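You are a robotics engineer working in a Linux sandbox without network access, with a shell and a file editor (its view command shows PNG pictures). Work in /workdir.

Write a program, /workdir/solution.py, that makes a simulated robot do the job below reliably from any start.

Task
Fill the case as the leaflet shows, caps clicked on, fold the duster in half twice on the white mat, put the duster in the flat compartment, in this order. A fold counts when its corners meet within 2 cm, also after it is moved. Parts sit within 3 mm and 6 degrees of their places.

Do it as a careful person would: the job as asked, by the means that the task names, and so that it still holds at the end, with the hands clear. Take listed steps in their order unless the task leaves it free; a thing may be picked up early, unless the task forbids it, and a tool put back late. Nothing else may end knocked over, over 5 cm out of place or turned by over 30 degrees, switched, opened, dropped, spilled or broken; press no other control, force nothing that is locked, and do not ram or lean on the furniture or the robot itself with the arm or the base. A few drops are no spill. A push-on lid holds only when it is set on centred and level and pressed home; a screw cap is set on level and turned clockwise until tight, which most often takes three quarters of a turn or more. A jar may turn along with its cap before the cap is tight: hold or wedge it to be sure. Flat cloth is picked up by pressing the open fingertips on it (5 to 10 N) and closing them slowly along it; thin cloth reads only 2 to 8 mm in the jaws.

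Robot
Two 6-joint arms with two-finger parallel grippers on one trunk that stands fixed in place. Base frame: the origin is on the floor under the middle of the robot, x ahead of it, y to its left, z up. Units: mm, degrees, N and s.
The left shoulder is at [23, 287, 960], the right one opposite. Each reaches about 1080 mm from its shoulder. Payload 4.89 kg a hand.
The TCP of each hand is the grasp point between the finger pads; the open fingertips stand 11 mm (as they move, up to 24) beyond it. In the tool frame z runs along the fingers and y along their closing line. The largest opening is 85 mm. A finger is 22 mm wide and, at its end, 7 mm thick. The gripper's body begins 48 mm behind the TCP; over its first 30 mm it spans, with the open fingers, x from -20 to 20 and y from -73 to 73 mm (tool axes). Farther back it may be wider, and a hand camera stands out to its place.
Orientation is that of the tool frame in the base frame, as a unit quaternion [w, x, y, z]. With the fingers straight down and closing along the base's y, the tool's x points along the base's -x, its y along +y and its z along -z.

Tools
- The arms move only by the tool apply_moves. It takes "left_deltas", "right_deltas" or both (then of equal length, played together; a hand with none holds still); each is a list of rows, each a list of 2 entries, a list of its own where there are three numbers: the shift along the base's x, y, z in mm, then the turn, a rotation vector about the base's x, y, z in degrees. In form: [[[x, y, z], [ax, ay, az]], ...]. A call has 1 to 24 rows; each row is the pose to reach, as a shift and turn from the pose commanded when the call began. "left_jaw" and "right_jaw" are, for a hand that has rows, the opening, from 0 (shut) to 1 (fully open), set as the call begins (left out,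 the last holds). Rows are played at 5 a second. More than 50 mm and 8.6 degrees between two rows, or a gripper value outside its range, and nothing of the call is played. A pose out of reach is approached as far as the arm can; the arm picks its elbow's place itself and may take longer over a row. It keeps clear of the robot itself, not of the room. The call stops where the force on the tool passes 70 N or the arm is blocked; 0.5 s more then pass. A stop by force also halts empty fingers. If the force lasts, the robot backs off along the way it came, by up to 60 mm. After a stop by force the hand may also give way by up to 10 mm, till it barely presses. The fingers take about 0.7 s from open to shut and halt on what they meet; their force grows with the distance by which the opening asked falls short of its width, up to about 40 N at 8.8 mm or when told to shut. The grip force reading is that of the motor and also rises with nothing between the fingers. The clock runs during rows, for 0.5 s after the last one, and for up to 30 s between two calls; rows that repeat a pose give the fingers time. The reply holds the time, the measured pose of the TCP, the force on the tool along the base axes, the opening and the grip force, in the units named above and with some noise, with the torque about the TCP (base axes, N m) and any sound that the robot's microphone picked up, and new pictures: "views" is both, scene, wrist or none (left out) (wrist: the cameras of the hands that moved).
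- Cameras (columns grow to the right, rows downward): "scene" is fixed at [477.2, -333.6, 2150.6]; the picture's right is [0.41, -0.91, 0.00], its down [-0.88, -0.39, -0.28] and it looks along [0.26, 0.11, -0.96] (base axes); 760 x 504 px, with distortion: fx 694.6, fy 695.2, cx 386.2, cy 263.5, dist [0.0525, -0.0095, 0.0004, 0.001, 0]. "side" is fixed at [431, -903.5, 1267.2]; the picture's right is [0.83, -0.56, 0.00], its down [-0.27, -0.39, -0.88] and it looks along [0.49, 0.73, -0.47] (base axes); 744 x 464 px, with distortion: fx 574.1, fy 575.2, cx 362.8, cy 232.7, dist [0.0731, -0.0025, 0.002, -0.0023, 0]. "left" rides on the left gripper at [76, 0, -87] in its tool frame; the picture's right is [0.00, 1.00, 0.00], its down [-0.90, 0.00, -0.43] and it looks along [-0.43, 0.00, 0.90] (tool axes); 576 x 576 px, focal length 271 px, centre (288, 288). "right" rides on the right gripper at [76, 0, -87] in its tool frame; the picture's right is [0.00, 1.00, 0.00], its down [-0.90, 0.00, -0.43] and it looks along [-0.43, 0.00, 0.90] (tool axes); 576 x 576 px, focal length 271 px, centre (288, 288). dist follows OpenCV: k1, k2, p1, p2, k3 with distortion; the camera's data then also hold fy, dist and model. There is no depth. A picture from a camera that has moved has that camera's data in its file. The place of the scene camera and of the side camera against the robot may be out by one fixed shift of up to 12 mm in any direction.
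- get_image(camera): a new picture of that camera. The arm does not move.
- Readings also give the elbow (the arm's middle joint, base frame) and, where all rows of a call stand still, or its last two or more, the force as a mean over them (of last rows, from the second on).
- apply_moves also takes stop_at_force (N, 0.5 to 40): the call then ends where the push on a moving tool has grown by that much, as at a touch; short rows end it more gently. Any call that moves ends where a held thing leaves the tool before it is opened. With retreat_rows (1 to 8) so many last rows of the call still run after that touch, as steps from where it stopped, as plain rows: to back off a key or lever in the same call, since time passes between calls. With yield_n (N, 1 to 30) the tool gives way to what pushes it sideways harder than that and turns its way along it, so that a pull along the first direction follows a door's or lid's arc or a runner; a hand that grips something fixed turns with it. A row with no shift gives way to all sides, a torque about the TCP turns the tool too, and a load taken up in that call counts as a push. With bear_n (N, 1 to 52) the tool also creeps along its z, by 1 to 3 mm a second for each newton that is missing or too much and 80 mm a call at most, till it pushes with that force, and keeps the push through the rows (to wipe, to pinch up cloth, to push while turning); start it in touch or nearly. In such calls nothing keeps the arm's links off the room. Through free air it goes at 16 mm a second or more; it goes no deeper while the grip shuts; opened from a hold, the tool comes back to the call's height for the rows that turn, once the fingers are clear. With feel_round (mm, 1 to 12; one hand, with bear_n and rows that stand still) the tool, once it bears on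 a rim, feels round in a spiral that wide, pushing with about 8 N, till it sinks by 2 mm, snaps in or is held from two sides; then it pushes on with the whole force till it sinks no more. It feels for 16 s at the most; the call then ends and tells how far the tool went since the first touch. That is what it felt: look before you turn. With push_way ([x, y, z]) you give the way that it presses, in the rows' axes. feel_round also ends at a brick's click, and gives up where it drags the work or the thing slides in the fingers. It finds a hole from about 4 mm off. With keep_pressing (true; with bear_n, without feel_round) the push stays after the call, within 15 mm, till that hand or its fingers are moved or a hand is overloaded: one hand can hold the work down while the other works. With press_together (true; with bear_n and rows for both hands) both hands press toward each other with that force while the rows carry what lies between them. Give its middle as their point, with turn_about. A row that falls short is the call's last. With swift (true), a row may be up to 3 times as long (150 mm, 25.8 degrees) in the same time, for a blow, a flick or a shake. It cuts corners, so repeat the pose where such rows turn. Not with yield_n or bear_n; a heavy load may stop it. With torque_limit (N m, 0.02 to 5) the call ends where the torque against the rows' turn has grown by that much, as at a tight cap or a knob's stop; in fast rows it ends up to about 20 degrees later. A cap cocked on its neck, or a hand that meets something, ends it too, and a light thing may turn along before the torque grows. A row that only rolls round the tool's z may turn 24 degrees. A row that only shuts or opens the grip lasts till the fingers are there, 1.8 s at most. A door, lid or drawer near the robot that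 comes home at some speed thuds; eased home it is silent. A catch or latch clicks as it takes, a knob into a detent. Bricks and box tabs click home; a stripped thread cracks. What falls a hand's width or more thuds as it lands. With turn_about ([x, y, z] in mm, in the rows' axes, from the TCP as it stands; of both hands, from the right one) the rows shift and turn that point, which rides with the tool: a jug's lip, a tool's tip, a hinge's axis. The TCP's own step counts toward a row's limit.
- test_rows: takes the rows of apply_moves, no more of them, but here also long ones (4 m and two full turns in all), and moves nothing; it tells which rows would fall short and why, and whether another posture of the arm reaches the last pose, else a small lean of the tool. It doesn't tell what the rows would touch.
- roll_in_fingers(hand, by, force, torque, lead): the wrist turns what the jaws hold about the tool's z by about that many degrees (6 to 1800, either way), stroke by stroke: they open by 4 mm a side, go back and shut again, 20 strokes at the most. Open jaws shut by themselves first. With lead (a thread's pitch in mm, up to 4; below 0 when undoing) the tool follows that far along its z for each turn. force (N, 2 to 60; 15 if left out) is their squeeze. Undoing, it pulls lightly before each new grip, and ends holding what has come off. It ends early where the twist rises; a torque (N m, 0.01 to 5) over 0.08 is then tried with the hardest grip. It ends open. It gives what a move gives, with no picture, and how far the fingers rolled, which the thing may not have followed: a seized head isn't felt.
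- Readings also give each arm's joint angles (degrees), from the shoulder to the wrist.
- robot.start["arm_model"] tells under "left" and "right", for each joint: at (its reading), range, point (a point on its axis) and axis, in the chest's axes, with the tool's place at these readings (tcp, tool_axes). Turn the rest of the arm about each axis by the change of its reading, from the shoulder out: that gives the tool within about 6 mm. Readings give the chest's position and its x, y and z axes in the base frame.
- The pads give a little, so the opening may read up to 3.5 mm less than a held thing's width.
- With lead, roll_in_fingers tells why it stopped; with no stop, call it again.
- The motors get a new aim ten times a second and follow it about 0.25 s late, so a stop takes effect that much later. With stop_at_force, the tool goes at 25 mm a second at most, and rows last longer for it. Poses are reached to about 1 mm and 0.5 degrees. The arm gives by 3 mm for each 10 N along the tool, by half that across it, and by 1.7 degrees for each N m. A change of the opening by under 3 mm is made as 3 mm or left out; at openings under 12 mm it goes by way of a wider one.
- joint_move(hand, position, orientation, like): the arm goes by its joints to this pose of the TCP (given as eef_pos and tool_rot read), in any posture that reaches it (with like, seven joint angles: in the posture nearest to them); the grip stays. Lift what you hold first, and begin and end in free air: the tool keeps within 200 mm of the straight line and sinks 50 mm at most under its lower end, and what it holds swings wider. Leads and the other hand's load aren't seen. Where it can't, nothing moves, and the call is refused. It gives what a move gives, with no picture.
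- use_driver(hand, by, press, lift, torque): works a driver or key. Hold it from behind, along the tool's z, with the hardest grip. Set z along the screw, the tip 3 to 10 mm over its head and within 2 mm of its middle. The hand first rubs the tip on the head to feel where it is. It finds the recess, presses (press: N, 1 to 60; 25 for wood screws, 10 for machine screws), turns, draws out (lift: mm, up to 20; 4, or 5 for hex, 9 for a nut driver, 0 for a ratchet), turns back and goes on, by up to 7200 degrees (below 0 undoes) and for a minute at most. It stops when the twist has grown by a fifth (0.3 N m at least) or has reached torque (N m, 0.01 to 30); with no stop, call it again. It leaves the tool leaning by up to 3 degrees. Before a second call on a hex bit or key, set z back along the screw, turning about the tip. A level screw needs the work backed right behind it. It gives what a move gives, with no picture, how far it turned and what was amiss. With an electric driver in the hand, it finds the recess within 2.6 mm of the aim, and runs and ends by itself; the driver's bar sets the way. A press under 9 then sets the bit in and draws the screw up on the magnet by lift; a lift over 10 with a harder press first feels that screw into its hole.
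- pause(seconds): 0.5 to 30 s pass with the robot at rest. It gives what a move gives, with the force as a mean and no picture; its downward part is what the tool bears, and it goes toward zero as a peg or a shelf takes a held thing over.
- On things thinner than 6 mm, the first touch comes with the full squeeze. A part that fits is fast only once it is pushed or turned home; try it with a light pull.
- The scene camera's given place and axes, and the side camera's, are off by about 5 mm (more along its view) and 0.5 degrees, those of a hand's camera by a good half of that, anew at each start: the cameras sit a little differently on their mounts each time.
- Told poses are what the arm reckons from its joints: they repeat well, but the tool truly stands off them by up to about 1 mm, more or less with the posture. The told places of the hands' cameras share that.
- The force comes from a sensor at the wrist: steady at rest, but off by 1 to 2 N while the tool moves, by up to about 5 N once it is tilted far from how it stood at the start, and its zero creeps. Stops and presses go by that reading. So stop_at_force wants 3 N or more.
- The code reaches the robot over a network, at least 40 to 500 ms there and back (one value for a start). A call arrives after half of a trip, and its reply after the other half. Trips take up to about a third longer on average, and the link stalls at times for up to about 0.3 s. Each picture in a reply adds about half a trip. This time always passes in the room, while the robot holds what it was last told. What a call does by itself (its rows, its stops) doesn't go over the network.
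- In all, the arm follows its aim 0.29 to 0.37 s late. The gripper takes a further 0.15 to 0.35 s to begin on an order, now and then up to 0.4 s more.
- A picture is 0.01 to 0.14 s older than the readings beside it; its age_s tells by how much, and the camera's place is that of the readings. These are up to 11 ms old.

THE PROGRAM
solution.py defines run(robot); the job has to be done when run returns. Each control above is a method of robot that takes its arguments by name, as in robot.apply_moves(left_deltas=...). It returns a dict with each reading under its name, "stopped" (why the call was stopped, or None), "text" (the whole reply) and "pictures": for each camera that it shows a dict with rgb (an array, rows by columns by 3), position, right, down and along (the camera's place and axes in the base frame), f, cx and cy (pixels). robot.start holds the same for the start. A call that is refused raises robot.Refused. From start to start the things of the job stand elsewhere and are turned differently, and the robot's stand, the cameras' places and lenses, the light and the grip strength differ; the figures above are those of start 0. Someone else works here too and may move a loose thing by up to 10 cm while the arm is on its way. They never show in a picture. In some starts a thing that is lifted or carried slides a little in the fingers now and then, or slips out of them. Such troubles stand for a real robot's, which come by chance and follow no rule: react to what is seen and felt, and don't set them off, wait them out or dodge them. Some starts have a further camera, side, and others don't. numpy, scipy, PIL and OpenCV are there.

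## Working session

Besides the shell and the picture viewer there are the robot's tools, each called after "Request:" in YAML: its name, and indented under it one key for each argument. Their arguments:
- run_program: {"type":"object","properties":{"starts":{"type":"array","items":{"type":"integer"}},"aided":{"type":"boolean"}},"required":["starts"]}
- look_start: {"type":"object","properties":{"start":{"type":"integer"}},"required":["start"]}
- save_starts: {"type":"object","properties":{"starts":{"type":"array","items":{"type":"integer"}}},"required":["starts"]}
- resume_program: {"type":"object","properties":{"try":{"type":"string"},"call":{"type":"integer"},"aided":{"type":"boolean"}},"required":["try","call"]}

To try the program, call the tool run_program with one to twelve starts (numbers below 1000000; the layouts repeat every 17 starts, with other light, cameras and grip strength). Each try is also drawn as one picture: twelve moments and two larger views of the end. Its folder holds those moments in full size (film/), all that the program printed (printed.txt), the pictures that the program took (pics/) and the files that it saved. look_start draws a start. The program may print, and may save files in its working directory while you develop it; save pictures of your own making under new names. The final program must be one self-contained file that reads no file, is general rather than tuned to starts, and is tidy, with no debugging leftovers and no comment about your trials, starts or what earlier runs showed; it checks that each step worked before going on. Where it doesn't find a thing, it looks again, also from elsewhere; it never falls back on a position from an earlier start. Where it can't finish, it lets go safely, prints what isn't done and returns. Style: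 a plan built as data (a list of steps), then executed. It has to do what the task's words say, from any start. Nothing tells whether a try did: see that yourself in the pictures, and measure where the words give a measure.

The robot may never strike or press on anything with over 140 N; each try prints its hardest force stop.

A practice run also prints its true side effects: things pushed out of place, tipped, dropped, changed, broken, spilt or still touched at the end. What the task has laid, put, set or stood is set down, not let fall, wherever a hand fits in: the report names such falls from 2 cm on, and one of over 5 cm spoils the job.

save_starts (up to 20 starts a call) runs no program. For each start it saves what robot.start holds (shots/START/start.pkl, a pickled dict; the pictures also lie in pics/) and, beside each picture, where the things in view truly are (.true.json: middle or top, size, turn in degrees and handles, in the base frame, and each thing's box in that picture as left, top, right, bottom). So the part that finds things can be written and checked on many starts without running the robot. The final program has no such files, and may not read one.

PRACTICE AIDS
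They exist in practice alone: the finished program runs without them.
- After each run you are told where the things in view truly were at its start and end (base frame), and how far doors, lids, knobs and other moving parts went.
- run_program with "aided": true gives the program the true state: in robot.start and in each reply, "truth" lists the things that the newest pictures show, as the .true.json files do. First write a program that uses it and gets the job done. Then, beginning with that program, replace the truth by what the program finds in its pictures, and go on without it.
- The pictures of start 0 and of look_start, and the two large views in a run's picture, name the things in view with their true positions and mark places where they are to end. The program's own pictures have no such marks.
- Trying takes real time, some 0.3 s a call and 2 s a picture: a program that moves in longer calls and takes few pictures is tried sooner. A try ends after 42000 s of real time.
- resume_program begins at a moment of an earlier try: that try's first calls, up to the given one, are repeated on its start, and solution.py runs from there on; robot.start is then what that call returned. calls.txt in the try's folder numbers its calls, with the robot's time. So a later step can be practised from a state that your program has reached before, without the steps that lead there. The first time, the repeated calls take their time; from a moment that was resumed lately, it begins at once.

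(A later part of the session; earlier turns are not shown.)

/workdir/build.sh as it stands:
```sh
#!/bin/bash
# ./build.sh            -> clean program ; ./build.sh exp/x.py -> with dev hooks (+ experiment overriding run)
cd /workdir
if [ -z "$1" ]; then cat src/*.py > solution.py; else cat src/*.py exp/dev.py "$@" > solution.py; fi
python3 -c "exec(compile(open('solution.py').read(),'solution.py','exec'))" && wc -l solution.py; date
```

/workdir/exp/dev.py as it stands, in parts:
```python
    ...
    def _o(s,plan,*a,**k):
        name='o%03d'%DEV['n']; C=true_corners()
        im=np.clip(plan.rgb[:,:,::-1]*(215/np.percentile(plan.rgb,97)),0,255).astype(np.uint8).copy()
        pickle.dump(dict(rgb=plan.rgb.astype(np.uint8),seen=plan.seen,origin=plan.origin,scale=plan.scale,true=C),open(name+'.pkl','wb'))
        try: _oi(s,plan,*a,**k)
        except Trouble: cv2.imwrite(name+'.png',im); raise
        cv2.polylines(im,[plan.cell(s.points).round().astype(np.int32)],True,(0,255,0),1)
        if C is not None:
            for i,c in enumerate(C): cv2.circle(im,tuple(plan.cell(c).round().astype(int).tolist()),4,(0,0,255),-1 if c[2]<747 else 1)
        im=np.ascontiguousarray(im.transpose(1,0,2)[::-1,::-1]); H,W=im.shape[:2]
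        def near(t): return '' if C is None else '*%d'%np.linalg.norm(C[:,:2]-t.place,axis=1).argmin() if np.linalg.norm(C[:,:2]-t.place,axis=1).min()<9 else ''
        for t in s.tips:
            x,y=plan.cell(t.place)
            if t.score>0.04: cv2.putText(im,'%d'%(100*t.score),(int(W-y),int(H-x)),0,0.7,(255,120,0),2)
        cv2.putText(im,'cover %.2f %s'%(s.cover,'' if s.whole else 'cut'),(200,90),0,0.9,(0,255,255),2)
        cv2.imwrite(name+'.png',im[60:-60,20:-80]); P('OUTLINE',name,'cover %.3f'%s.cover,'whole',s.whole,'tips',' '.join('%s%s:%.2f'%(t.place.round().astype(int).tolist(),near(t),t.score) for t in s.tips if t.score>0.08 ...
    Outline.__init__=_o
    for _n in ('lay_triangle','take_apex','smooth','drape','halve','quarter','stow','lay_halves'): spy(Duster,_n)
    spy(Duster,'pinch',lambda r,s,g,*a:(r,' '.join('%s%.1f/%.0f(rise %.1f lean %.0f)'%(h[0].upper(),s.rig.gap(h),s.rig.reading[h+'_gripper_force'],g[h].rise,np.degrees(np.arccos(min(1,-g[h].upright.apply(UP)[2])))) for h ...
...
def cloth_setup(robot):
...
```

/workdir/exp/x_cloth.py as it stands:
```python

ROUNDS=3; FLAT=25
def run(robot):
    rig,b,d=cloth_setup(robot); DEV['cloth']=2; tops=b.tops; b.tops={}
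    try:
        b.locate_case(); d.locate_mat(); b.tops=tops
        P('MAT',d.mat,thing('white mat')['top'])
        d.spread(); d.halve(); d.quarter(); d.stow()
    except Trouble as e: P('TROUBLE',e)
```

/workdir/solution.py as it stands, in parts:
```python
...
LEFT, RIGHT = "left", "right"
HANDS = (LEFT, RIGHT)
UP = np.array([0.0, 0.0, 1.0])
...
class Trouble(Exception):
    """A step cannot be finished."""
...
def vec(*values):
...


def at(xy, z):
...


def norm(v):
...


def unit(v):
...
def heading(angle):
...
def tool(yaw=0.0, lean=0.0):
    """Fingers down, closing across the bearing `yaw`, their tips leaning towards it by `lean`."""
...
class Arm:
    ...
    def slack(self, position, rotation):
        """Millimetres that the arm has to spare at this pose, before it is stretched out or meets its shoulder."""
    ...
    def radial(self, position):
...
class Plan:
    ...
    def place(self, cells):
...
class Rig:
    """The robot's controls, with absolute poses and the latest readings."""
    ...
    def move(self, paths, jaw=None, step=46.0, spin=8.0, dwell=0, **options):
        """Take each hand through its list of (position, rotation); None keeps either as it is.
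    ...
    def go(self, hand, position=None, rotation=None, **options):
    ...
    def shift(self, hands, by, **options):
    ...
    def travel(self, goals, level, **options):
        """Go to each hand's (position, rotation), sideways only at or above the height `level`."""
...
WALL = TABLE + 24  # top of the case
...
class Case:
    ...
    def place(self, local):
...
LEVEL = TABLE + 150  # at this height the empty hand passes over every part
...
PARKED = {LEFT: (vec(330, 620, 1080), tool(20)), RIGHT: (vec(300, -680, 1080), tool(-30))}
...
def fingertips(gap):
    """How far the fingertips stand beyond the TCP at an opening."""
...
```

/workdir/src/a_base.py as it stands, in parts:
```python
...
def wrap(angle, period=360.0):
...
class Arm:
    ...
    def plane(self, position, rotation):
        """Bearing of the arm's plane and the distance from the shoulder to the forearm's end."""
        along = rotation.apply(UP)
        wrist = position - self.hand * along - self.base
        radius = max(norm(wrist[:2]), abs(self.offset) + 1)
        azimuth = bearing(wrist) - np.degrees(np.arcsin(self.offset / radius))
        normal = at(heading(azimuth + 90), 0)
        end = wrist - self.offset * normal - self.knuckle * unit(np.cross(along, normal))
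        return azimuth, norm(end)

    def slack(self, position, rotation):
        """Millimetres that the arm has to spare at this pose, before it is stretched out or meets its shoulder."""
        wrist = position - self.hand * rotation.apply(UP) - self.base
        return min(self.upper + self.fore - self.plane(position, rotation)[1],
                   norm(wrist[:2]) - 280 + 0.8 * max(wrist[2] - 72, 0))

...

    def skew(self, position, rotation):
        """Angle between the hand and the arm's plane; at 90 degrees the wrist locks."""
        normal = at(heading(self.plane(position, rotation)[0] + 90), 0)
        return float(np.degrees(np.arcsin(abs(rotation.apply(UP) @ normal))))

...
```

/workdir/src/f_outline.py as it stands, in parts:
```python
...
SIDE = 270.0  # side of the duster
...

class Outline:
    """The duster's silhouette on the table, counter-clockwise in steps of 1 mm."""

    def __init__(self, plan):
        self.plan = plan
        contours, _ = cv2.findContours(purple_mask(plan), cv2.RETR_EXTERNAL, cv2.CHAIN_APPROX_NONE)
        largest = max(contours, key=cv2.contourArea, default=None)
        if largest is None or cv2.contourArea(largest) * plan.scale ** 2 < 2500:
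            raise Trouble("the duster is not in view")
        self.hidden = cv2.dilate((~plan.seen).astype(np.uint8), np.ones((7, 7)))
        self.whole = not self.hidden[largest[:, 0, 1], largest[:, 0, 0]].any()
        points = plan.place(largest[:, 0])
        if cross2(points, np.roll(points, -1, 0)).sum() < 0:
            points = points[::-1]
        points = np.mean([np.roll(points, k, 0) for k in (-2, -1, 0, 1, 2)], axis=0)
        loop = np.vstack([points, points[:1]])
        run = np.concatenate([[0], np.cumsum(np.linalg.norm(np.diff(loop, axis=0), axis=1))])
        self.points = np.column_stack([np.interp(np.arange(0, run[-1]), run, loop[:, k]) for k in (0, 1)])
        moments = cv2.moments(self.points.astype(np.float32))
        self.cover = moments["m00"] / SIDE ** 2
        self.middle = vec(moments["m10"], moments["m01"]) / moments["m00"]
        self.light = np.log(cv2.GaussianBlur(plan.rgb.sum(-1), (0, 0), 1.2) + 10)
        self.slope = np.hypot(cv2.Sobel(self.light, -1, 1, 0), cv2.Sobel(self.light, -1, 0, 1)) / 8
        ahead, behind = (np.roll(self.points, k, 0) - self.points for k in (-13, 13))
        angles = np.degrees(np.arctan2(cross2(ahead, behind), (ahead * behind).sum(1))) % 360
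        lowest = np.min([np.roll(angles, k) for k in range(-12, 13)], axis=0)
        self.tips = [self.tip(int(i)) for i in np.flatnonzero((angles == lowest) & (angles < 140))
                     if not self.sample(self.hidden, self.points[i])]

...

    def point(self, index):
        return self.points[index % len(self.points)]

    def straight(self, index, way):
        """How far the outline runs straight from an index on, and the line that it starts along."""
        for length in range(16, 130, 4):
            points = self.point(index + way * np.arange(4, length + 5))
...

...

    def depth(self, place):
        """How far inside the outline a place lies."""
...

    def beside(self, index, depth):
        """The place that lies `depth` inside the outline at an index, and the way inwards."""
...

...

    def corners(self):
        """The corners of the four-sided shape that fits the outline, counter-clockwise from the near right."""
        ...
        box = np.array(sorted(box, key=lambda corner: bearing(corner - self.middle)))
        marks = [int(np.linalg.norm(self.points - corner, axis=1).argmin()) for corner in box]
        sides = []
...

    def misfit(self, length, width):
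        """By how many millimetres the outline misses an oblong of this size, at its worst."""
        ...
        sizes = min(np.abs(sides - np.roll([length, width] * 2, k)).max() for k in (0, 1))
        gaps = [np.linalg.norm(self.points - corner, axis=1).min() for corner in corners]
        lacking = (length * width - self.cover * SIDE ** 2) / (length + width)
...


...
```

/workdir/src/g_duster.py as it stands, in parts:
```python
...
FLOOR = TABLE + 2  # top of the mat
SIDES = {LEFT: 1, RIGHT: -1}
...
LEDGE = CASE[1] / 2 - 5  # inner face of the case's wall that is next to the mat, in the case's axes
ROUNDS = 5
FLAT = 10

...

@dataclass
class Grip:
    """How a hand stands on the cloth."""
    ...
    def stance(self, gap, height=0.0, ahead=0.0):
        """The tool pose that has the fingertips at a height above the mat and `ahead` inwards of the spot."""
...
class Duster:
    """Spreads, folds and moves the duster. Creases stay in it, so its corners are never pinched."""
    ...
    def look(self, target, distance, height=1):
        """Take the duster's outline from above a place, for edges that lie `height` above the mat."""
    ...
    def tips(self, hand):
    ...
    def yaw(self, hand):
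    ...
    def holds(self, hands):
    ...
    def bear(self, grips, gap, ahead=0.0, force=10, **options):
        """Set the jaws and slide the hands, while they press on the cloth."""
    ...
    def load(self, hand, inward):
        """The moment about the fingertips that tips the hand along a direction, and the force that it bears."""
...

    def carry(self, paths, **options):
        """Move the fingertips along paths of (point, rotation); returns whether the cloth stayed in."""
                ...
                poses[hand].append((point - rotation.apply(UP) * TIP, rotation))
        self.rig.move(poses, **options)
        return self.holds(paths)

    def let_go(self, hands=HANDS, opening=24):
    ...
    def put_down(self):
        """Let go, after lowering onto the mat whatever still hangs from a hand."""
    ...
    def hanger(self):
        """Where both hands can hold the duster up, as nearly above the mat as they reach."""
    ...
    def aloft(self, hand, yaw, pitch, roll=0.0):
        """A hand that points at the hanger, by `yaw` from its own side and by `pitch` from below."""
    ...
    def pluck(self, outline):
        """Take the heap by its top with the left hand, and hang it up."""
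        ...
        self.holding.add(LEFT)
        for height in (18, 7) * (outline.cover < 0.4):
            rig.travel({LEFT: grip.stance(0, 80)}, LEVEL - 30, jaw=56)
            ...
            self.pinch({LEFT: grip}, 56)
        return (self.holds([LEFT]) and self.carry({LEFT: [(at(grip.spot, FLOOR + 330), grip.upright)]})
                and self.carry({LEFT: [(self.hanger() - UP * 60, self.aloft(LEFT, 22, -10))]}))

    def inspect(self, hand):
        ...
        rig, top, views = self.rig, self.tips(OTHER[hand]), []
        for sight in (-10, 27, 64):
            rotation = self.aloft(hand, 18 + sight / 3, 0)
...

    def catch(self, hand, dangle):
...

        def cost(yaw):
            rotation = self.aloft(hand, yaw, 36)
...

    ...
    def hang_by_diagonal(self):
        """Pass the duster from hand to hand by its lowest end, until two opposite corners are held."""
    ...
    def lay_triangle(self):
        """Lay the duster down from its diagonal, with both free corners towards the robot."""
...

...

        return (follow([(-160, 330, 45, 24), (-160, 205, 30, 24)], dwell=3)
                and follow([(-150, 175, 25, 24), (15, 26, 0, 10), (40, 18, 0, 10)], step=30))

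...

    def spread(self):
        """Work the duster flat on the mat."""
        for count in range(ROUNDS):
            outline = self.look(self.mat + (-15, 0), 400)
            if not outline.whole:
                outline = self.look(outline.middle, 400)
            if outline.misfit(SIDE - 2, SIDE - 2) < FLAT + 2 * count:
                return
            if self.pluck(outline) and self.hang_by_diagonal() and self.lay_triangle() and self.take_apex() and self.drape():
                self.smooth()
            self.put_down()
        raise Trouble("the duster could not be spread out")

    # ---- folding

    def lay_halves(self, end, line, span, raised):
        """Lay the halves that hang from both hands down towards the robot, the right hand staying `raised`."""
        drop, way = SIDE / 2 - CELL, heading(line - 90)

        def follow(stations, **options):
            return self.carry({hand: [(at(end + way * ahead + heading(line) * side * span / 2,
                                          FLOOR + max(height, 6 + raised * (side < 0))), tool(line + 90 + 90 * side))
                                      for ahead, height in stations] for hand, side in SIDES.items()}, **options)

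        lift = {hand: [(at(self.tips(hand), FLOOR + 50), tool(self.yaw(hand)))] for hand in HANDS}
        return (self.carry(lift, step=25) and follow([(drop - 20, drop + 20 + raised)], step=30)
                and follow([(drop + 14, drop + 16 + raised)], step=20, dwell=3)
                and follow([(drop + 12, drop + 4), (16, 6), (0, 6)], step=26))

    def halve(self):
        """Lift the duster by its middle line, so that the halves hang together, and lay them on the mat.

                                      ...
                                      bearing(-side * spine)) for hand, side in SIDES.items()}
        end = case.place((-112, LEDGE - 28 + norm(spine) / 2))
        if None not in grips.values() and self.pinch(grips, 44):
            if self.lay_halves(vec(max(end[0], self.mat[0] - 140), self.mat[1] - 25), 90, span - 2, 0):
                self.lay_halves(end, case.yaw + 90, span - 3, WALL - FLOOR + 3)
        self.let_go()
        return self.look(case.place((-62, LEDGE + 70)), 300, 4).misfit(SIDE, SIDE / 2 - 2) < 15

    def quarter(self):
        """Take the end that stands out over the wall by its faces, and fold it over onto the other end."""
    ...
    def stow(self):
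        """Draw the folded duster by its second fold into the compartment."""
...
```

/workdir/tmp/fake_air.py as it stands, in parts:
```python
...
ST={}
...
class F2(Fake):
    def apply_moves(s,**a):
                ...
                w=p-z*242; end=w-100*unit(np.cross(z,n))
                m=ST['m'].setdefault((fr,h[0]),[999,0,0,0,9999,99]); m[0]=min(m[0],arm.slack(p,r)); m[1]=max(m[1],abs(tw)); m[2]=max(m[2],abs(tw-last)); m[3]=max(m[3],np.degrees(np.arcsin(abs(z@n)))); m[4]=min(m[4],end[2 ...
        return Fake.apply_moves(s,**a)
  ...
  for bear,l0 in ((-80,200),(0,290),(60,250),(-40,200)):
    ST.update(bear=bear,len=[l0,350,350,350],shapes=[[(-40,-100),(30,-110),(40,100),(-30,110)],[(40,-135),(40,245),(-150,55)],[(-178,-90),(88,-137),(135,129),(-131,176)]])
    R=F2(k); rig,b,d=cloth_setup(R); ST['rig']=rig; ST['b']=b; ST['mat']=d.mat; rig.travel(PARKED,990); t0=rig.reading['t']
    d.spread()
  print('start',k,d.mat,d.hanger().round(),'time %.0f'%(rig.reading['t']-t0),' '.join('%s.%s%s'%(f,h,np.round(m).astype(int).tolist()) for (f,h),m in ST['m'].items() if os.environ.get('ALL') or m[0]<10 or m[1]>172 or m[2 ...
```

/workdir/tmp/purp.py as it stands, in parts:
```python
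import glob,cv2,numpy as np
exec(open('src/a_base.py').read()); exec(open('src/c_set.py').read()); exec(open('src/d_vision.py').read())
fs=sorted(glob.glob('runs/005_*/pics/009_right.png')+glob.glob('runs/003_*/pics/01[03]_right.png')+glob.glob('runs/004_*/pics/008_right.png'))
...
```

View /workdir/tmp/m.png

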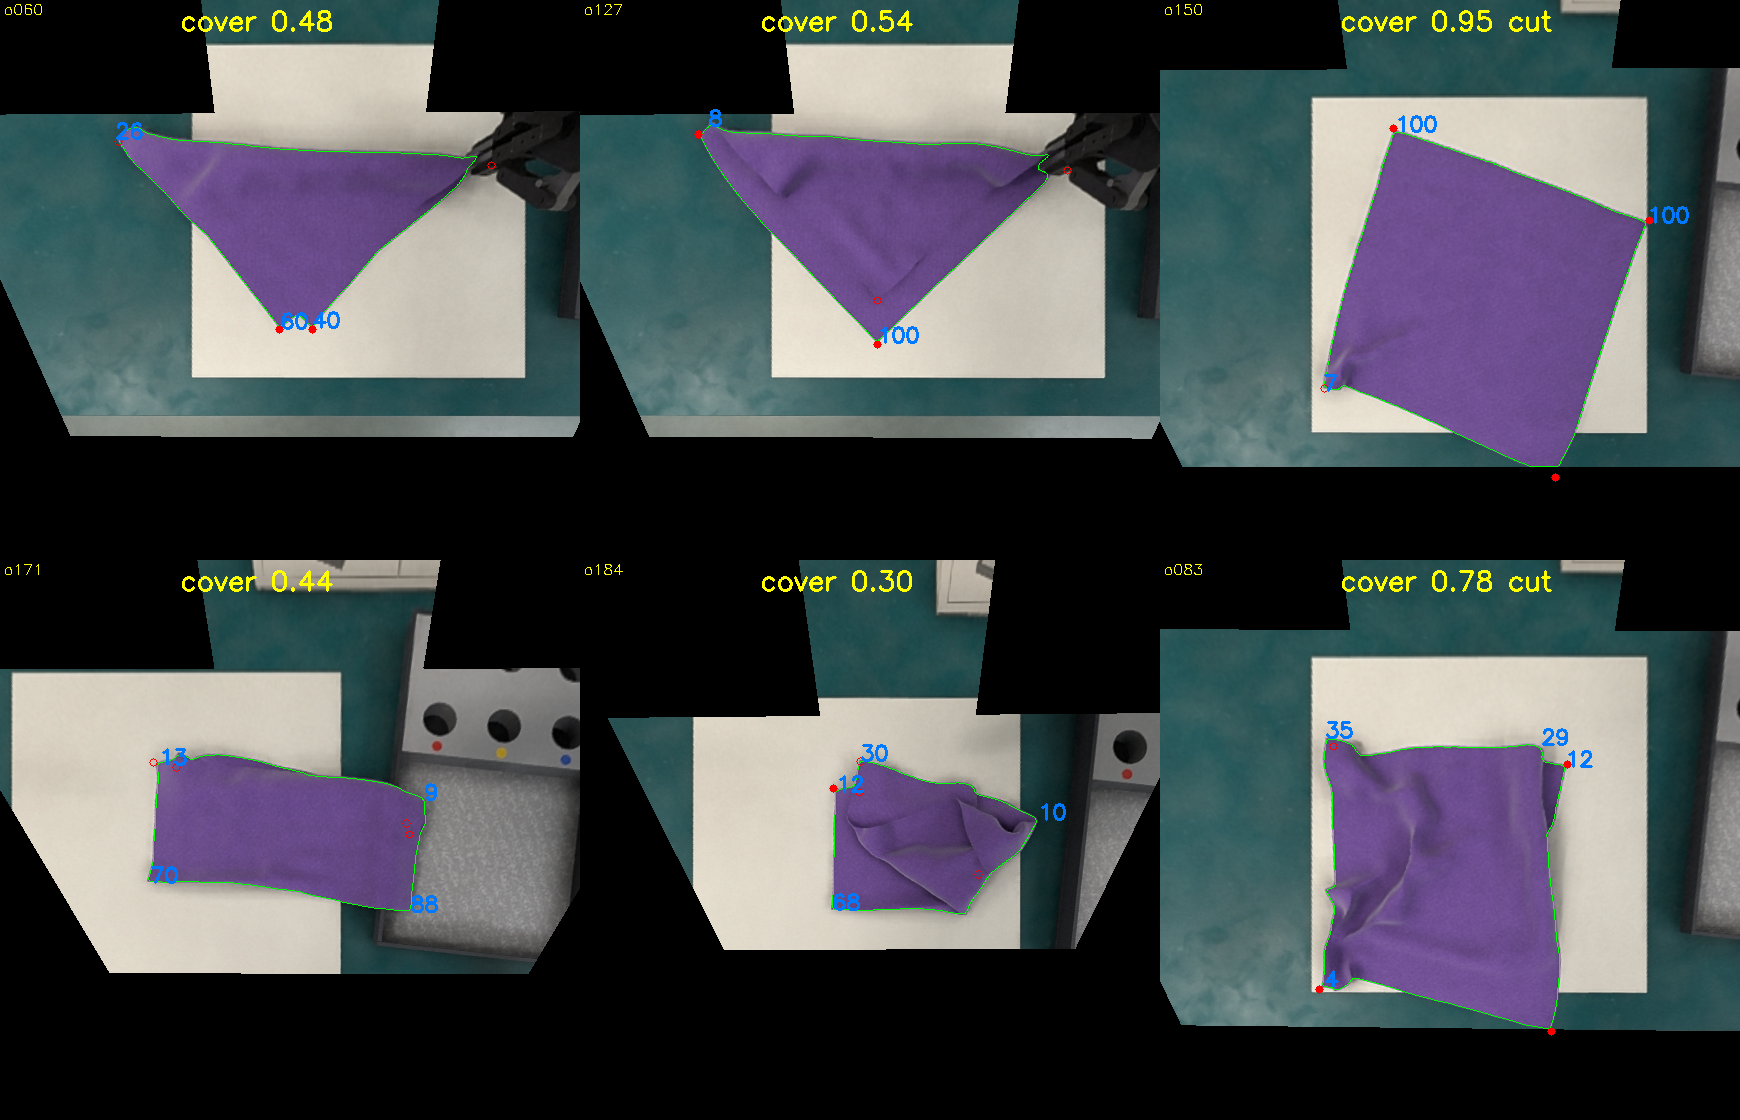

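```bash
cd /workdir && cp src/f_outline.py exp/old3_f_outline.py && cp src/g_duster.py exp/old3_g_duster.py && python3 - <<'E'
import re
s=open('src/f_outline.py').read()
a=s.index('@dataclass\nclass Tip:'); b=s.index('class Outline:')
s=s[:a]+s[b:]
a=s.index('        self.light = np.log('); b=s.index('    def point(self, index):')
s=s[:a]+'\n'+s[b:]
a=s.index('    def straight(self'); b=s.index('    def depth(self, place):')
s=s[:a]+s[b:]
a=s.index('    def beside(self'); b=s.index('    def corners(self):')
s=s[:a]+'''    def nearest(self, place):
        return int(np.linalg.norm(self.points - place, axis=1).argmin())

    def ear(self):
        """The corner of the enclosing square that is missing most, and the place on the fold that cuts it off."""
        frames = [np.array([heading(angle), heading(angle + 90)]) for angle in range(90)]
        frame = min(frames, key=lambda frame: np.sum(np.ptp(self.points @ frame.T, axis=0) ** 4))
        local = self.points @ frame.T
        corners = [np.where(far, local.max(0), local.min(0)) @ frame for far in itertools.product((0, 1), repeat=2)]
        corner = min(corners, key=self.depth)
        return corner, self.point(self.nearest(corner) + np.arange(-12, 13)).mean(0)

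'''+s[b:]
s=s.replace('''        self.hidden = cv2.dilate((~plan.seen).astype(np.uint8), np.ones((7, 7)))
        self.whole = not self.hidden[''','''        hidden = cv2.dilate((~plan.seen).astype(np.uint8), np.ones((7, 7)))
        self.whole = not hidden[''')
s=s.replace("marks = [int(np.linalg.norm(self.points - corner, axis=1).argmin()) for corner in box]","marks = [self.nearest(corner) for corner in box]")
s=s.replace("gaps = [np.linalg.norm(self.points - corner, axis=1).min() for corner in corners]","gaps = [abs(self.depth(corner)) for corner in corners]")
open('src/f_outline.py','w').write(s)

s=open('src/g_duster.py').read()
s=s.replace("for height in (18, 7) * (outline.cover < 0.4):","for height in (25, 16, 7) * (outline.cover < 0.4):")
s=s.replace('''        return (self.holds([LEFT]) and self.carry({LEFT: [(at(grip.spot, FLOOR + 330), grip.upright)]})
                and self.carry({LEFT: [(self.hanger() - UP * 60, self.aloft(LEFT, 22, -10))]}))
''','''        if not (self.holds([LEFT]) and self.carry({LEFT: [(at(grip.spot, FLOOR + 330), grip.upright)]})):
            return False
        return self.carry({LEFT: [(self.hanger() - UP * 60, self.aloft(LEFT, 22, -10))], RIGHT: [READY]}, held=[LEFT])
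''')
s=s.replace('''    def carry(self, paths, **options):''','''    def carry(self, paths, held=None, **options):''').replace('''        self.rig.move(poses, **options)
        return self.holds(paths)''','''        self.rig.move(poses, **options)
        return self.holds(held or paths)''')
s=s.replace("ROUNDS = 5\n","READY = (vec(640, -400, 1100), tool(20, 10))  # the right hand, far enough out to turn level without meeting the body\nROUNDS = 5\n")
s=s.replace("for sight in (-10, 27, 64):","for sight in (64, 27, -10):")
a=s.index('        return (follow([(-160, 330, 45, 24)'); b=s.index('    def spread(self):')
s=s[:a]+'''        back = max(-180, 280 - self.mat[0])
        return (follow([(back, 330, 45, 24), (back, 205, 30, 24)], dwell=3)
                and follow([(back + 20, 175, 25, 24), (0, 26, 0, 10), (20, 18, 0, 10)], step=30))

    def stroke(self, start, end, force=5):
        """Draw the top layer along with the left hand's shut fingertips."""
        rig, arm = self.rig, self.rig.arms[LEFT]
        for lean in sorted(range(-36, 37, 4), key=abs):
            grips = [Grip(spot, heading(arm.radial(start) + 90), tool(arm.radial(start), lean)) for spot in (start, end)]
            if all(arm.slack(*grip.stance(0)) > 12 for grip in grips):
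                break
        rig.travel({LEFT: grips[0].stance(0, 30)}, LEVEL - 30, jaw=0)
        rig.go(LEFT, *grips[0].stance(0, 4), step=20, dwell=1)
        self.bear({LEFT: grips[0]}, 0, force=force, dwell=2)
        self.bear({LEFT: grips[1]}, 0, force=force, step=16, dwell=1)
        rig.shift([LEFT], UP * 70, step=25)

    def unroll(self):
        """Push the flap that lies on top outwards, so that its fold rolls away, until it falls open."""
        self.let_go(opening=30)
        for _ in range(4):
            outline = self.look(self.mat + (10, 50), 430)
            corner, fold = outline.ear()
            depth, way = norm(corner - fold), unit(corner - fold)
            if depth < 50 or not outline.whole:
                break
            inside = depth - np.interp(depth, (80, 160), (28, 52))
            self.stroke(fold - way * inside, fold + way * max(inside - 55, 20 - inside))

'''+s[b:]
a=s.index('    def spread(self):'); b=s.index('    # ---- folding')
s=s[:a]+'''    def spread(self):
        """Work the duster flat on the mat."""
        self.look(self.mat + (-15, 0), 400)
        for count in range(ROUNDS):
            if not self.outline.whole:
                self.look(self.outline.middle, 460)
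            if self.outline.misfit(SIDE - 2, SIDE - 2) < FLAT + 2 * count:
                return
            if self.pluck(self.outline) and self.hang_by_diagonal() and self.lay_triangle():
                self.unroll()
            else:
                self.put_down()
                self.look(self.mat + (-15, 0), 400)
        raise Trouble("the duster could not be spread out")

'''+s[b:]
a=s.index('    def lay_halves(self'); b=s.index('    def halve(self):')
s=s[:a]+'''    def lay_halves(self, end, line, span, raised):
        """Lay the halves that hang from both hands down towards the robot, the right hand staying `raised`."""
        def follow(stations, **options):
            return self.carry({hand: [(at(end + heading(line - 90) * ahead + heading(line) * (side * span / 2 - right),
                                          FLOOR + height + raised * (side < 0)), tool(line + 90 + 90 * side))
                                      for ahead, right, height in stations] for hand, side in SIDES.items()}, **options)

        lift = {hand: [(at(self.tips(hand), FLOOR + 165), tool(self.yaw(hand)))] for hand in HANDS}
        return (self.carry(lift, step=30) and follow([(150, 10, 165)], step=30)
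                and follow([(157, 10, 134)], step=20, dwell=3)
                and follow([(120, 10, 108), (24, 10, 12), (0, 0, 6)], step=22))

'''+s[b:]
s=s.replace("end = case.place((-112, LEDGE - 28 + norm(spine) / 2))","end = case.place((-135, LEDGE - 23 + norm(spine) / 2))")
s=s.replace("self.lay_halves(end, case.yaw + 90, span - 3, WALL - FLOOR + 3)","self.lay_halves(end, case.yaw + 90, span - 3, WALL - FLOOR)")
s=s.replace("self.look(case.place((-62, LEDGE + 70)), 300, 4)","self.look(case.place((-85, LEDGE + 70)), 300, 4)")
open('src/g_duster.py','w').write(s)

s=open('exp/dev.py').read()
a=s.index("        def near(t):"); b=s.index("        cv2.putText(im,'cover")
s=s[:a]+s[b:]
s=s.replace(""",'tips',' '.join('%s%s:%.2f'%(t.place.round().astype(int).tolist(),near(t),t.score) for t in s.tips if t.score>0.08 or near(t))""",",'ear %.0f'%norm(np.subtract(*s.ear()))")
s=s.replace("('lay_triangle','take_apex','smooth','drape','halve',","('lay_triangle','unroll','stroke','halve',")
open('exp/dev.py','w').write(s)
E
cat > exp/x_air.py <<'E'

class FD:
    def __init__(s,views,top): s.hold=top-UP*LEN.pop(0)+vec(10,-10,0); s.bearing=BEAR.pop(0)
def run(robot):
    global Dangle,LEN,BEAR
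    rig,b,d=cloth_setup(robot); DEV['cloth']=0
    Dangle=FD; LEN=[230,345]; BEAR=[-60,60]
    Duster.holds=lambda s,h:True; Rig.view=lambda s,c:None
    c=Rig.call; Rig.call=lambda s,k,**a: None if k=='pause' else c(s,k,**a)
    rig.travel(PARKED,LEVEL+100)
    d.carry({LEFT:[(at(d.mat,FLOOR+330),tool(0))]})
    d.carry({LEFT: [(d.hanger() - UP * 60, d.aloft(LEFT, 22, -10))], RIGHT: [READY]})
    d.hang_by_diagonal()
    cc=d.carry; n=[0]
    def once(*a,**k):
        n[0]+=1
        return cc(*a,**k) if n[0]==1 else False
    d.carry=once; d.lay_triangle()
    d.carry=cc
E
./build.sh exp/x_air.py && python3 -c "import ast;ast.parse(open('solution.py').read())" && cat tmp/sum.py | head -40
```

```text
1623 solution.py
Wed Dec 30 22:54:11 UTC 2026
import sys,re,glob,os,subprocess
fs=[]
for r in sys.argv[1:]:
  for d in sorted(glob.glob('/workdir/runs/%s*'%r)):
    print('==',d.split('/')[-1]); out=''; big=False
    for l in open(d+'/log.txt'):
        l=l.rstrip()
        if l.startswith('OUTLINE'):
            w=l.split(); big=float(w[3])>0.85 or folded if 'folded' in dir() else float(w[3])>0.85; out+=' [%s %.2f]'%(w[1],float(w[3]))
        elif 'QUAD' in l and big: out+=re.sub(r', ',',',l.replace('  QUAD sides','').replace('TRUE d ',''))
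        elif l.startswith('====='):
            n=l.split()[1]
            if n in('open_by_edge','lay_triangle','halve','quarter','stow','unfold'): out+='\n'+n; folded=n in('halve','quarter','stow')
            elif n!='drape': out+=' '+n
        elif '>> scoop' in l:
            m=re.search(r"\((\w+), '(\w)\w+', ([\d.]+)",l); out+=' %s%s%s'%(m[2].upper(),m[3],'' if m[1]=='True' else '!')
        elif l.startswith('DANGLE') or '>> catch' in l or '>> pluck' in l: out+=('\n  ' if l[0]=='D' else '\n' if 'pluck' in l else ' ')+re.sub(r' +',' ',l.replace('DANGLE','').replace('>>','').replace('.0','').replace('. ',' ').replace('.]',']'))
        elif '>> pinch' in l: out+=' '+re.sub(r"[(']True, '|'\)|rise |lean ",'',l.split('pinch')[1]).strip()
        elif '>> misfit' in l and big: out+=' mis'+l.split()[-1]
        elif 'TROUB' in l or l.startswith('NOTE'): out+='\n'+l
        elif l.startswith('#') and ('STOP' in l and not re.search(r'hand\): force$',l) or 'would' in l or 'short' in l): out+=' <<%s %s>>'%(l.split()[0],l[l.find('STOP'):][:90])
    print(out); folded=False
    fs+=sorted(glob.glob(d+'/o*.png'))[-int(os.environ.get('N',99)):]
if os.environ.get('N')!='0': subprocess.run(['python3','/workdir/tmp/mont.py','/workdir/tmp/m.png',os.environ.get('C','7'),os.environ.get('S','0.4')]+fs)
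```

Request:
run_program:
  starts: [1,3,14]
  aided: true

```text
start 1: the program ran to its end; ended at 60 s after 23 calls; force stops 0; side effects: none; picture: runs/049_start1/film.png
truly, at the start (base frame, mm): eyepiece case middle [679.0, -10.0, 752.0], turned -88.0 degrees; red eyepiece middle [665.0, -167.0, 771.0], turned -5.0 degrees; yellow eyepiece middle [810.0, -174.0, 771.0], turned 110.0 degrees; blue eyepiece middle [635.0, -371.0, 771.0], turned -83.0 degrees; brass extender tube middle [597.0, -161.0, 779.0], turned 17.0 degrees; lens fluid bottle middle [556.0, -246.0, 780.0], turned -95.0 degrees; orange dust blower middle [814.0, -251.0, 791.0], turned -73.0 degrees; white eye cap middle [802.0, -395.0, 747.0], turned -50.0 degrees; white eye cap middle [620.0, -291.0, 747.0], turned -146.0 degrees; white eye cap middle [533.0, -339.0, 747.0], turned -59.0 degrees; green tube cap middle [714.0, -262.0, 747.0], turned -122.0 degrees; teal bottle cap middle [738.0, -369.0, 747.0], turned -68.0 degrees; duster middle [609.0, 322.0, 758.0], its own corners [[568.0, 380.0, 743.0], [611.0, 316.0, 743.0], [703.0, 233.0, 743.0], [585.0, 268.0, 743.0]], 19% lying open; white mat top [690.0, 300.0, 742.0], turned -90.0 degrees; flat compartment top [613.0, -13.0, 745.0], turned -88.0 degrees
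truly, at the end (base frame, mm): eyepiece case middle [679.0, -10.0, 752.0], turned -88.0 degrees; red eyepiece middle [665.0, -167.0, 771.0], turned -5.0 degrees; yellow eyepiece middle [810.0, -174.0, 771.0], turned 110.0 degrees; blue eyepiece middle [635.0, -371.0, 771.0], turned -83.0 degrees; brass extender tube middle [597.0, -161.0, 779.0], turned 17.0 degrees; lens fluid bottle middle [556.0, -246.0, 780.0], turned -95.0 degrees; orange dust blower middle [814.0, -251.0, 791.0], turned -73.0 degrees; white eye cap middle [802.0, -395.0, 747.0], turned -50.0 degrees; white eye cap middle [620.0, -291.0, 747.0], turned -146.0 degrees; white eye cap middle [533.0, -339.0, 747.0], turned -59.0 degrees; green tube cap middle [714.0, -262.0, 747.0], turned -122.0 degrees; teal bottle cap middle [738.0, -369.0, 747.0], turned -68.0 degrees; duster middle [609.0, 322.0, 758.0], its own corners [[568.0, 380.0, 743.0], [611.0, 316.0, 743.0], [703.0, 233.0, 743.0], [585.0, 268.0, 743.0]], 19% lying open; white mat top [690.0, 300.0, 742.0], turned -90.0 degrees; flat compartment top [613.0, -13.0, 745.0], turned -88.0 degrees

start 3: the program ran to its end; ended at 63 s after 23 calls; force stops 0; side effects: none; picture: runs/049_start3/film.png
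truly, at the start (base frame, mm): eyepiece case middle [439.0, -255.0, 752.0], turned -91.0 degrees; red eyepiece middle [278.0, -502.0, 771.0], turned 65.0 degrees; yellow eyepiece middle [303.0, -421.0, 771.0], turned 76.0 degrees; blue eyepiece middle [548.0, -505.0, 771.0], turned -3.0 degrees; brass extender tube middle [525.0, -675.0, 779.0], turned 109.0 degrees; lens fluid bottle middle [374.0, -527.0, 780.0], turned -168.0 degrees; orange dust blower middle [556.0, -400.0, 791.0], turned 8.0 degrees; white eye cap middle [278.0, -614.0, 747.0], turned 65.0 degrees; white eye cap middle [421.0, -416.0, 747.0], turned -45.0 degrees; white eye cap middle [537.0, -598.0, 747.0], turned 60.0 degrees; green tube cap middle [354.0, -639.0, 747.0], turned -96.0 degrees; teal bottle cap middle [486.0, -424.0, 747.0], turned -134.0 degrees; duster middle [394.0, 60.0, 760.0], its own corners [[372.0, 137.0, 743.0], [425.0, 61.0, 743.0], [471.0, -49.0, 747.0], [354.0, 43.0, 743.0]], 25% lying open; white mat top [440.0, 50.0, 742.0], turned -90.0 degrees; flat compartment top [374.0, -253.0, 745.0], turned -91.0 degrees; finned lamp block middle [410.0, -1010.0, 762.0], turned -90.0 degrees
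truly, at the end (base frame, mm): eyepiece case middle [439.0, -255.0, 752.0], turned -91.0 degrees; red eyepiece middle [278.0, -502.0, 771.0], turned 65.0 degrees; yellow eyepiece middle [303.0, -421.0, 771.0], turned 76.0 degrees; blue eyepiece middle [548.0, -505.0, 771.0], turned -3.0 degrees; brass extender tube middle [525.0, -675.0, 779.0], turned 109.0 degrees; lens fluid bottle middle [374.0, -527.0, 780.0], turned -168.0 degrees; orange dust blower middle [556.0, -400.0, 791.0], turned 8.0 degrees; white eye cap middle [278.0, -614.0, 747.0], turned 65.0 degrees; white eye cap middle [421.0, -416.0, 747.0], turned -45.0 degrees; white eye cap middle [537.0, -598.0, 747.0], turned 60.0 degrees; green tube cap middle [354.0, -639.0, 747.0], turned -96.0 degrees; teal bottle cap middle [486.0, -424.0, 747.0], turned -134.0 degrees; duster middle [394.0, 60.0, 760.0], its own corners [[372.0, 137.0, 743.0], [425.0, 61.0, 743.0], [471.0, -49.0, 747.0], [354.0, 43.0, 743.0]], 25% lying open; white mat top [440.0, 50.0, 742.0], turned -90.0 degrees; flat compartment top [374.0, -253.0, 745.0], turned -91.0 degrees

start 14: the program ran to its end; ended at 58 s after 23 calls; force stops 0; side effects: none; picture: runs/049_start14/film.png
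truly, at the start (base frame, mm): eyepiece case middle [770.0, 2.0, 752.0], turned -93.0 degrees; red eyepiece middle [702.0, -339.0, 771.0], turned -43.0 degrees; yellow eyepiece middle [911.0, -274.0, 771.0], turned -66.0 degrees; blue eyepiece middle [729.0, -210.0, 771.0], turned -66.0 degrees; brass extender tube middle [780.0, -281.0, 779.0], turned 109.0 degrees; lens fluid bottle middle [990.0, -78.0, 780.0], turned -49.0 degrees; orange dust blower middle [802.0, -199.0, 791.0], turned -25.0 degrees; white eye cap middle [983.0, -252.0, 747.0], turned 128.0 degrees; white eye cap middle [987.0, -165.0, 747.0], turned 166.0 degrees; white eye cap middle [631.0, -324.0, 747.0], turned -80.0 degrees; green tube cap middle [883.0, -197.0, 747.0], turned -11.0 degrees; teal bottle cap middle [777.0, -427.0, 747.0], turned 159.0 degrees; duster middle [806.0, 282.0, 758.0], its own corners [[766.0, 352.0, 743.0], [803.0, 287.0, 743.0], [890.0, 177.0, 743.0], [769.0, 248.0, 743.0]], 21% lying open; white mat top [790.0, 300.0, 742.0], turned -90.0 degrees; flat compartment top [704.0, 6.0, 745.0], turned -93.0 degrees
truly, at the end (base frame, mm): eyepiece case middle [770.0, 2.0, 752.0], turned -93.0 degrees; red eyepiece middle [702.0, -339.0, 771.0], turned -43.0 degrees; yellow eyepiece middle [911.0, -274.0, 771.0], turned -66.0 degrees; blue eyepiece middle [729.0, -210.0, 771.0], turned -66.0 degrees; brass extender tube middle [780.0, -281.0, 779.0], turned 109.0 degrees; lens fluid bottle middle [990.0, -78.0, 780.0], turned -49.0 degrees; orange dust blower middle [802.0, -199.0, 791.0], turned -25.0 degrees; white eye cap middle [983.0, -252.0, 747.0], turned 128.0 degrees; white eye cap middle [987.0, -165.0, 747.0], turned 166.0 degrees; white eye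 cap middle [631.0, -324.0, 747.0], turned -80.0 degrees; green tube cap middle [883.0, -197.0, 747.0], turned -11.0 degrees; teal bottle cap middle [777.0, -427.0, 747.0], turned 159.0 degrees; duster middle [806.0, 282.0, 758.0], its own corners [[766.0, 352.0, 743.0], [803.0, 287.0, 743.0], [890.0, 177.0, 743.0], [769.0, 248.0, 743.0]], 21% lying open; white mat top [790.0, 300.0, 742.0], turned -90.0 degrees; flat compartment top [704.0, 6.0, 745.0], turned -93.0 degrees
```

```bash
cd /workdir; for k in 1 3 14; do echo == $k; grep -E 'reach|STOP|would' runs/049_start$k/log.txt | cut -c1-330; tail -1 runs/049_start$k/log.txt | cut -c1-200; done
```

```text
== 1
#18 t=47 r=128 catch/<lambda>  l[ 535.2  144.3 1191.3] F[ 3 -3  2] g70.3/0  left hand out of reach, approached as far as the arm can: row 6 (row 6: joint 4 at its end (1 is at the shoulder); short by 20.0 mm and 7.0 degrees)
#19 t=48 r=132 catch/<lambda>  l[ 555.8  157.6 1189.8] F[ 3 -2  1] g70.3/0  left hand out of reach, approached as far as the arm can: row 2 (row 2: joint 4 at its end (1 is at the shoulder); short by 23.0 mm and 3.0 degrees)
#23 t=60 r=166 carry/<lambda>  l[501.1 531.1 967.1] F[ 1  1 -1] g0.0/32 r[501.5 179.3 967.3] F[-2 -3  0] g0.0/32  
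== 3
#7 t=22 r=61 catch/<lambda>  r[ 620.1   -6.8 1246.1] F[3 3 0] g70.3/0  right hand out of reach, approached as far as the arm can: row 9 (row 9: joint 4 at its end (1 is at the shoulder); short by 6.0 mm and 2.0 degrees)
#18 t=48 r=136 catch/<lambda>  l[ 522.5   53.1 1214.8] F[ 0  4 -3] g70.3/0  left hand out of reach, approached as far as the arm can: row 6 (row 6: joint 4 at its end (1 is at the shoulder); short by 5.0 mm and 2.0 degrees)
#23 t=63 r=182 carry/<lambda>  l[280.2 280.2 969.3] F[ 0 -1 -1] g0.0/29 r[280.  -70.3 969. ] F[0 1 0] g0.0/32  
== 14
#18 t=44 r=125 catch/<lambda>  l[ 596.    97.9 1173.5] F[-1 -4 -3] g70.5/0  left hand out of reach, approached as far as the arm can: row 7 (row 7: joint 4 at its end (1 is at the shoulder); short by 22.0 mm and 8.0 degrees)
#23 t=58 r=167 carry/<lambda>  l[598.9 529.4 966.5] F[-1  1  1] g0.0/30 r[598.3 180.  966.3] F[ 1  0 -1] g0.0/29  
```

```bash
cd /workdir && python3 - <<'E'
import pickle,numpy as np
st=pickle.load(open('shots/1/start.pkl','rb'))
for h in ('left','right'):
    m=st['arm_model'][h]
    for k,v in m.items(): print(h,k,np.round(np.array(v,float),2).tolist())
E
sed -n 1,60p tmp/fake.py; grep -n "joint" runs/049_start1/calls.txt | head -3; head -5 runs/049_start1/calls.txt | cut -c1-300
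```

```text
left at [-3.68, 11.52, 0.0, 88.69, 100.48, 90.19, -3.96]
left range [[-170.0, 170.0], [-95.0, 112.0], [0.0, 0.0], [2.0, 164.0], [-66.0, 273.0], [-170.0, 170.0], [-175.0, 175.0]]
left point [[60.0, 420.0, 0.0], [68.9, 282.3, 0.0], [68.9, 282.3, 0.0], [145.2, 418.5, 416.4], [530.2, 443.3, 346.9], [538.3, 316.5, 346.9], [638.6, 323.3, 247.4]]
left axis [[0.0, 0.0, -1.0], [-0.06, 1.0, 0.0], [0.0, 0.0, 0.0], [-0.06, 1.0, 0.0], [0.06, -1.0, 0.0], [1.0, 0.06, 0.0], [-0.0, -0.0, 1.0]]
left slides [0.0, 0.0, 0.0, 0.0, 0.0, 0.0, 0.0]
left tcp [639.2, 323.8, 105.3]
left tool_axes [[-1.0, 0.0, -0.0], [0.0, 1.0, 0.0], [0.0, 0.0, -1.0]]
right at [6.55, 9.25, 0.0, 96.55, 105.94, 90.02, 6.47]
right range [[-170.0, 170.0], [-95.0, 112.0], [0.0, 0.0], [2.0, 164.0], [-66.0, 273.0], [-170.0, 170.0], [-175.0, 175.0]]
right point [[60.0, -420.0, 0.0], [44.3, -282.9, 0.0], [44.3, -282.9, 0.0], [127.0, -405.3, 419.5], [501.8, -362.2, 312.8], [487.3, -236.0, 312.8], [586.9, -224.6, 213.0]]
right axis [[0.0, 0.0, 1.0], [-0.11, 0.99, 0.0], [0.0, 0.0, 0.0], [-0.11, 0.99, 0.0], [0.11, -0.99, 0.0], [-0.99, -0.11, -0.0], [0.0, 0.0, -1.0]]
right slides [0.0, 0.0, 0.0, 0.0, 0.0, 0.0, 0.0]
right tcp [587.3, -224.6, 71.0]
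right tool_axes [[-1.0, -0.0, -0.0], [-0.0, 1.0, 0.0], [0.0, 0.0, -1.0]]
# kinematic stand-in for the robot: checks row limits and catches crashes before a real try
import pickle, json, sys, os, numpy as np
from scipy.spatial.transform import Rotation as Ro
class Fake:
    class Refused(Exception): pass
    def __init__(s,i):
        s.start=pickle.load(open(f'/workdir/shots/{i}/start.pkl','rb')); s.r=dict(s.start)
        s.start['truth']=json.load(open(f'/workdir/shots/{i}/pics/000_scene.true.json'))['things']
    def apply_moves(s,**a):
        r=dict(s.r); r['text']=''; r['stopped']=None
        for h in('left','right'):
            if h+'_deltas' not in a: continue
            D=np.array(a[h+'_deltas']); assert len(D)<=24
            Z=np.concatenate([np.zeros((1,2,3)),D]); k=3 if a.get('swift') else 1
            assert np.linalg.norm(np.diff(Z[:,0],axis=0),axis=1).max()<=50*k
            R=Ro.from_rotvec(Z[:,1],degrees=True); assert np.degrees((R[1:]*R[:-1].inv()).magnitude()).max()<=8.6*k
            r[h+'_eef_pos']=(np.array(r[h+'_eef_pos'])+D[-1,0]).round(1); q=r[h+'_tool_rot']; q=(R[-1]*Ro.from_quat([*q[1:],q[0]])).as_quat(); r[h+'_tool_rot']=[q[3],*q[:3]]
            if h+'_jaw' in a: r[h+'_finger_gap']=max(1.6,85*a[h+'_jaw'])
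            r['t']+=len(D)/5/(1+('left_deltas' in a and 'right_deltas' in a))
        r['t']+=.8; s.r=r; return r
    def get_image(s,camera):
        r=dict(s.r); r['pictures']={camera:s.start['pictures']['scene']}; return r
    def pause(s,seconds): return s.r
if __name__=='__main__':
    os.makedirs('/tmp/fk',exist_ok=True); os.chdir('/tmp/fk'); os.system('rm -f /tmp/fk/*')
    G={}; exec(compile(open('/workdir/solution.py').read(),'solution.py','exec'),G)
    for i in sys.argv[1:]: G['run'](Fake(int(i)))
1 3.4 s apply_moves
2 7.2 s apply_moves
3 11.1 s apply_moves
4 14.3 s apply_moves
5 17.0 s apply_moves
```

```bash
cd /workdir && python3 - <<'E'
s=open('src/a_base.py').read()
s=s.replace('''        """Bearing of the arm's plane and the distance from the shoulder to the forearm's end."""''','''        """Bearing of the arm's plane, and the way from the shoulder to the forearm's end."""''')
s=s.replace("        return azimuth, norm(end)\n","        return azimuth, end\n")
s=s.replace("self.upper + self.fore - self.plane(position, rotation)[1],","self.upper + self.fore - norm(self.plane(position, rotation)[1]),")
s=s.replace('''    def skew(self''','''    def bend(self, position, rotation):
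        """Angle of the first wrist joint, which ends at 273 degrees."""
        azimuth, end = self.plane(position, rotation)
        out, along, reach = at(heading(azimuth), 0), rotation.apply(UP), norm(end)
        fore = np.arccos(np.clip((self.fore ** 2 + reach ** 2 - self.upper ** 2) / (2 * self.fore * reach), -1, 1))
        return float(np.degrees(np.arctan2(end @ out, end[2]) + fore + np.arctan2(along @ out, -along[2])))

    def skew(self''')
open('src/a_base.py','w').write(s)
s=open('src/g_duster.py').read()
a=s.index('        def cost(yaw):'); b=s.index('        along = rotation.apply(UP)\n        position = dangle.hold')
s=s[:a]+'''        def cost(angles):
            rotation = self.aloft(hand, *angles)
            poses = [(dangle.hold - at(rotation.apply(UP) * back, 15), rotation) for back in (12, 150)]
            strain = sum(max(20 - arm.slack(*pose), 0) + max(arm.skew(*pose) - 55, 0) + max(arm.bend(*pose) - 268, 0)
                         for pose in poses)
            return abs(wrap(angles[0] - wanted, 180)) - 1.5 * angles[1] + 5 * strain

        rotation = self.aloft(hand, *min(itertools.product(range(-20, 71, 5), range(16, 37, 4)), key=cost))
'''+s[b:]
open('src/g_duster.py','w').write(s)
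s=open('tmp/fake_air.py').read()
s=s.replace("[999,0,0,0,9999,99]","[999,0,0,0,9999,99,0]").replace("last=tw; m[5]","last=tw; m[6]=max(m[6],arm.bend(p,r)); m[5]").replace("or m[4]<900","or m[4]<900 or m[6]>271")
s=s.replace("[(40,-135),(40,245),(-150,55)],[(-178,-90),(88,-137),(135,129),(-131,176)]]","[(20,-135),(20,245),(-170,55)],[(20,-135),(120,-35),(120,145),(20,245),(-170,55)],[(20,-135),(210,55),(20,245),(-170,55)]]")
s=s.replace("    d.spread()\n","    d.spread(); t1=rig.reading['t']; ST['shapes']+=[(b.case.place(q)-d.mat) for q in ([(-150,71),(-15,71),(-15,340),(-150,340)],[(-150,205),(-15,205),(-15,340),(-150,340)],[(-130,-65),(5,-65),(5,65),(-130,65)])]; d.halve(); d.quarter(); d.stow()\n")
open('tmp/fake_air.py','w').write(s)
E
./build.sh exp/x_cloth.py && python3 tmp/fake_air.py 0 1 3 6 8 11 12 10 2>&1 | tail -20 | cut -c1-700
```

```text
1621 solution.py
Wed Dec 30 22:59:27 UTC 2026
start 0 [840. 150.] [ 788.   76. 1526.] time 176 look.l[9,100,7,44,1051,81,121] let_go.r[28,71,0,10,1012,5,119] lay_halves.r[25,72,8,3,1014,5,119] quarter.l[12,23,5,45,941,5,122]
start 1 [690. 300.] [ 647.  239. 1525.] time 177 wheel.l[102,90,10,60,972,99,275] hang_by_diagonal.l[71,2,0,3,1008,99,279] let_go.r[61,58,0,8,1013,5,129] lay_halves.r[31,64,9,1,1014,5,129] quarter.l[150,43,6,42,941,0,135]
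start 3 [440.  50.] [ 640.  130. 1562.] time 175 catch.r[40,58,13,49,971,99,272] let_go.r[81,67,0,9,1015,5,152] lay_halves.r[81,74,10,0,1014,5,154] quarter.l[62,64,5,45,934,-2,183]
start 6 [540. 150.] [ 640.  150. 1562.] time 174 let_go.r[247,62,0,9,1014,5,143] lay_halves.r[205,69,10,0,1014,5,143] quarter.l[110,54,6,45,941,-2,153]
start 8 [790. 300.] [ 707.  181. 1524.] time 179 hang_by_diagonal.l[142,2,0,3,1007,99,273] let_go.r[28,61,0,11,988,5,120] lay_halves.r[26,62,9,4,999,5,121] quarter.l[103,37,5,40,941,-1,121]
start 11 [790. 300.] [ 707.  181. 1524.] time 179 hang_by_diagonal.l[142,2,0,3,1007,99,273] let_go.r[28,61,0,11,988,5,120] lay_halves.r[26,65,9,4,999,5,121] quarter.l[103,37,5,42,941,-4,128]
start 12 [740. 200.] [ 717.  167. 1526.] time 176 hang_by_diagonal.l[157,2,0,2,1009,99,272] let_go.r[81,71,0,9,1015,5,130] lay_halves.r[40,75,9,0,1014,5,130] quarter.l[18,49,6,45,941,1,144]
start 10 [740. 150.] [ 737.  146. 1525.] time 174 let_go.r[107,71,0,9,1016,5,130] lay_halves.r[46,75,9,0,1014,5,130] quarter.l[11,42,4,45,941,0,137]
```

```bash
cd /workdir && sed -i 's/^ROUNDS=3; FLAT=25/ROUNDS=3; FLAT=18/' exp/x_cloth.py && ./build.sh exp/x_cloth.py
```

```text
1621 solution.py
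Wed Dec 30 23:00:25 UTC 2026
```

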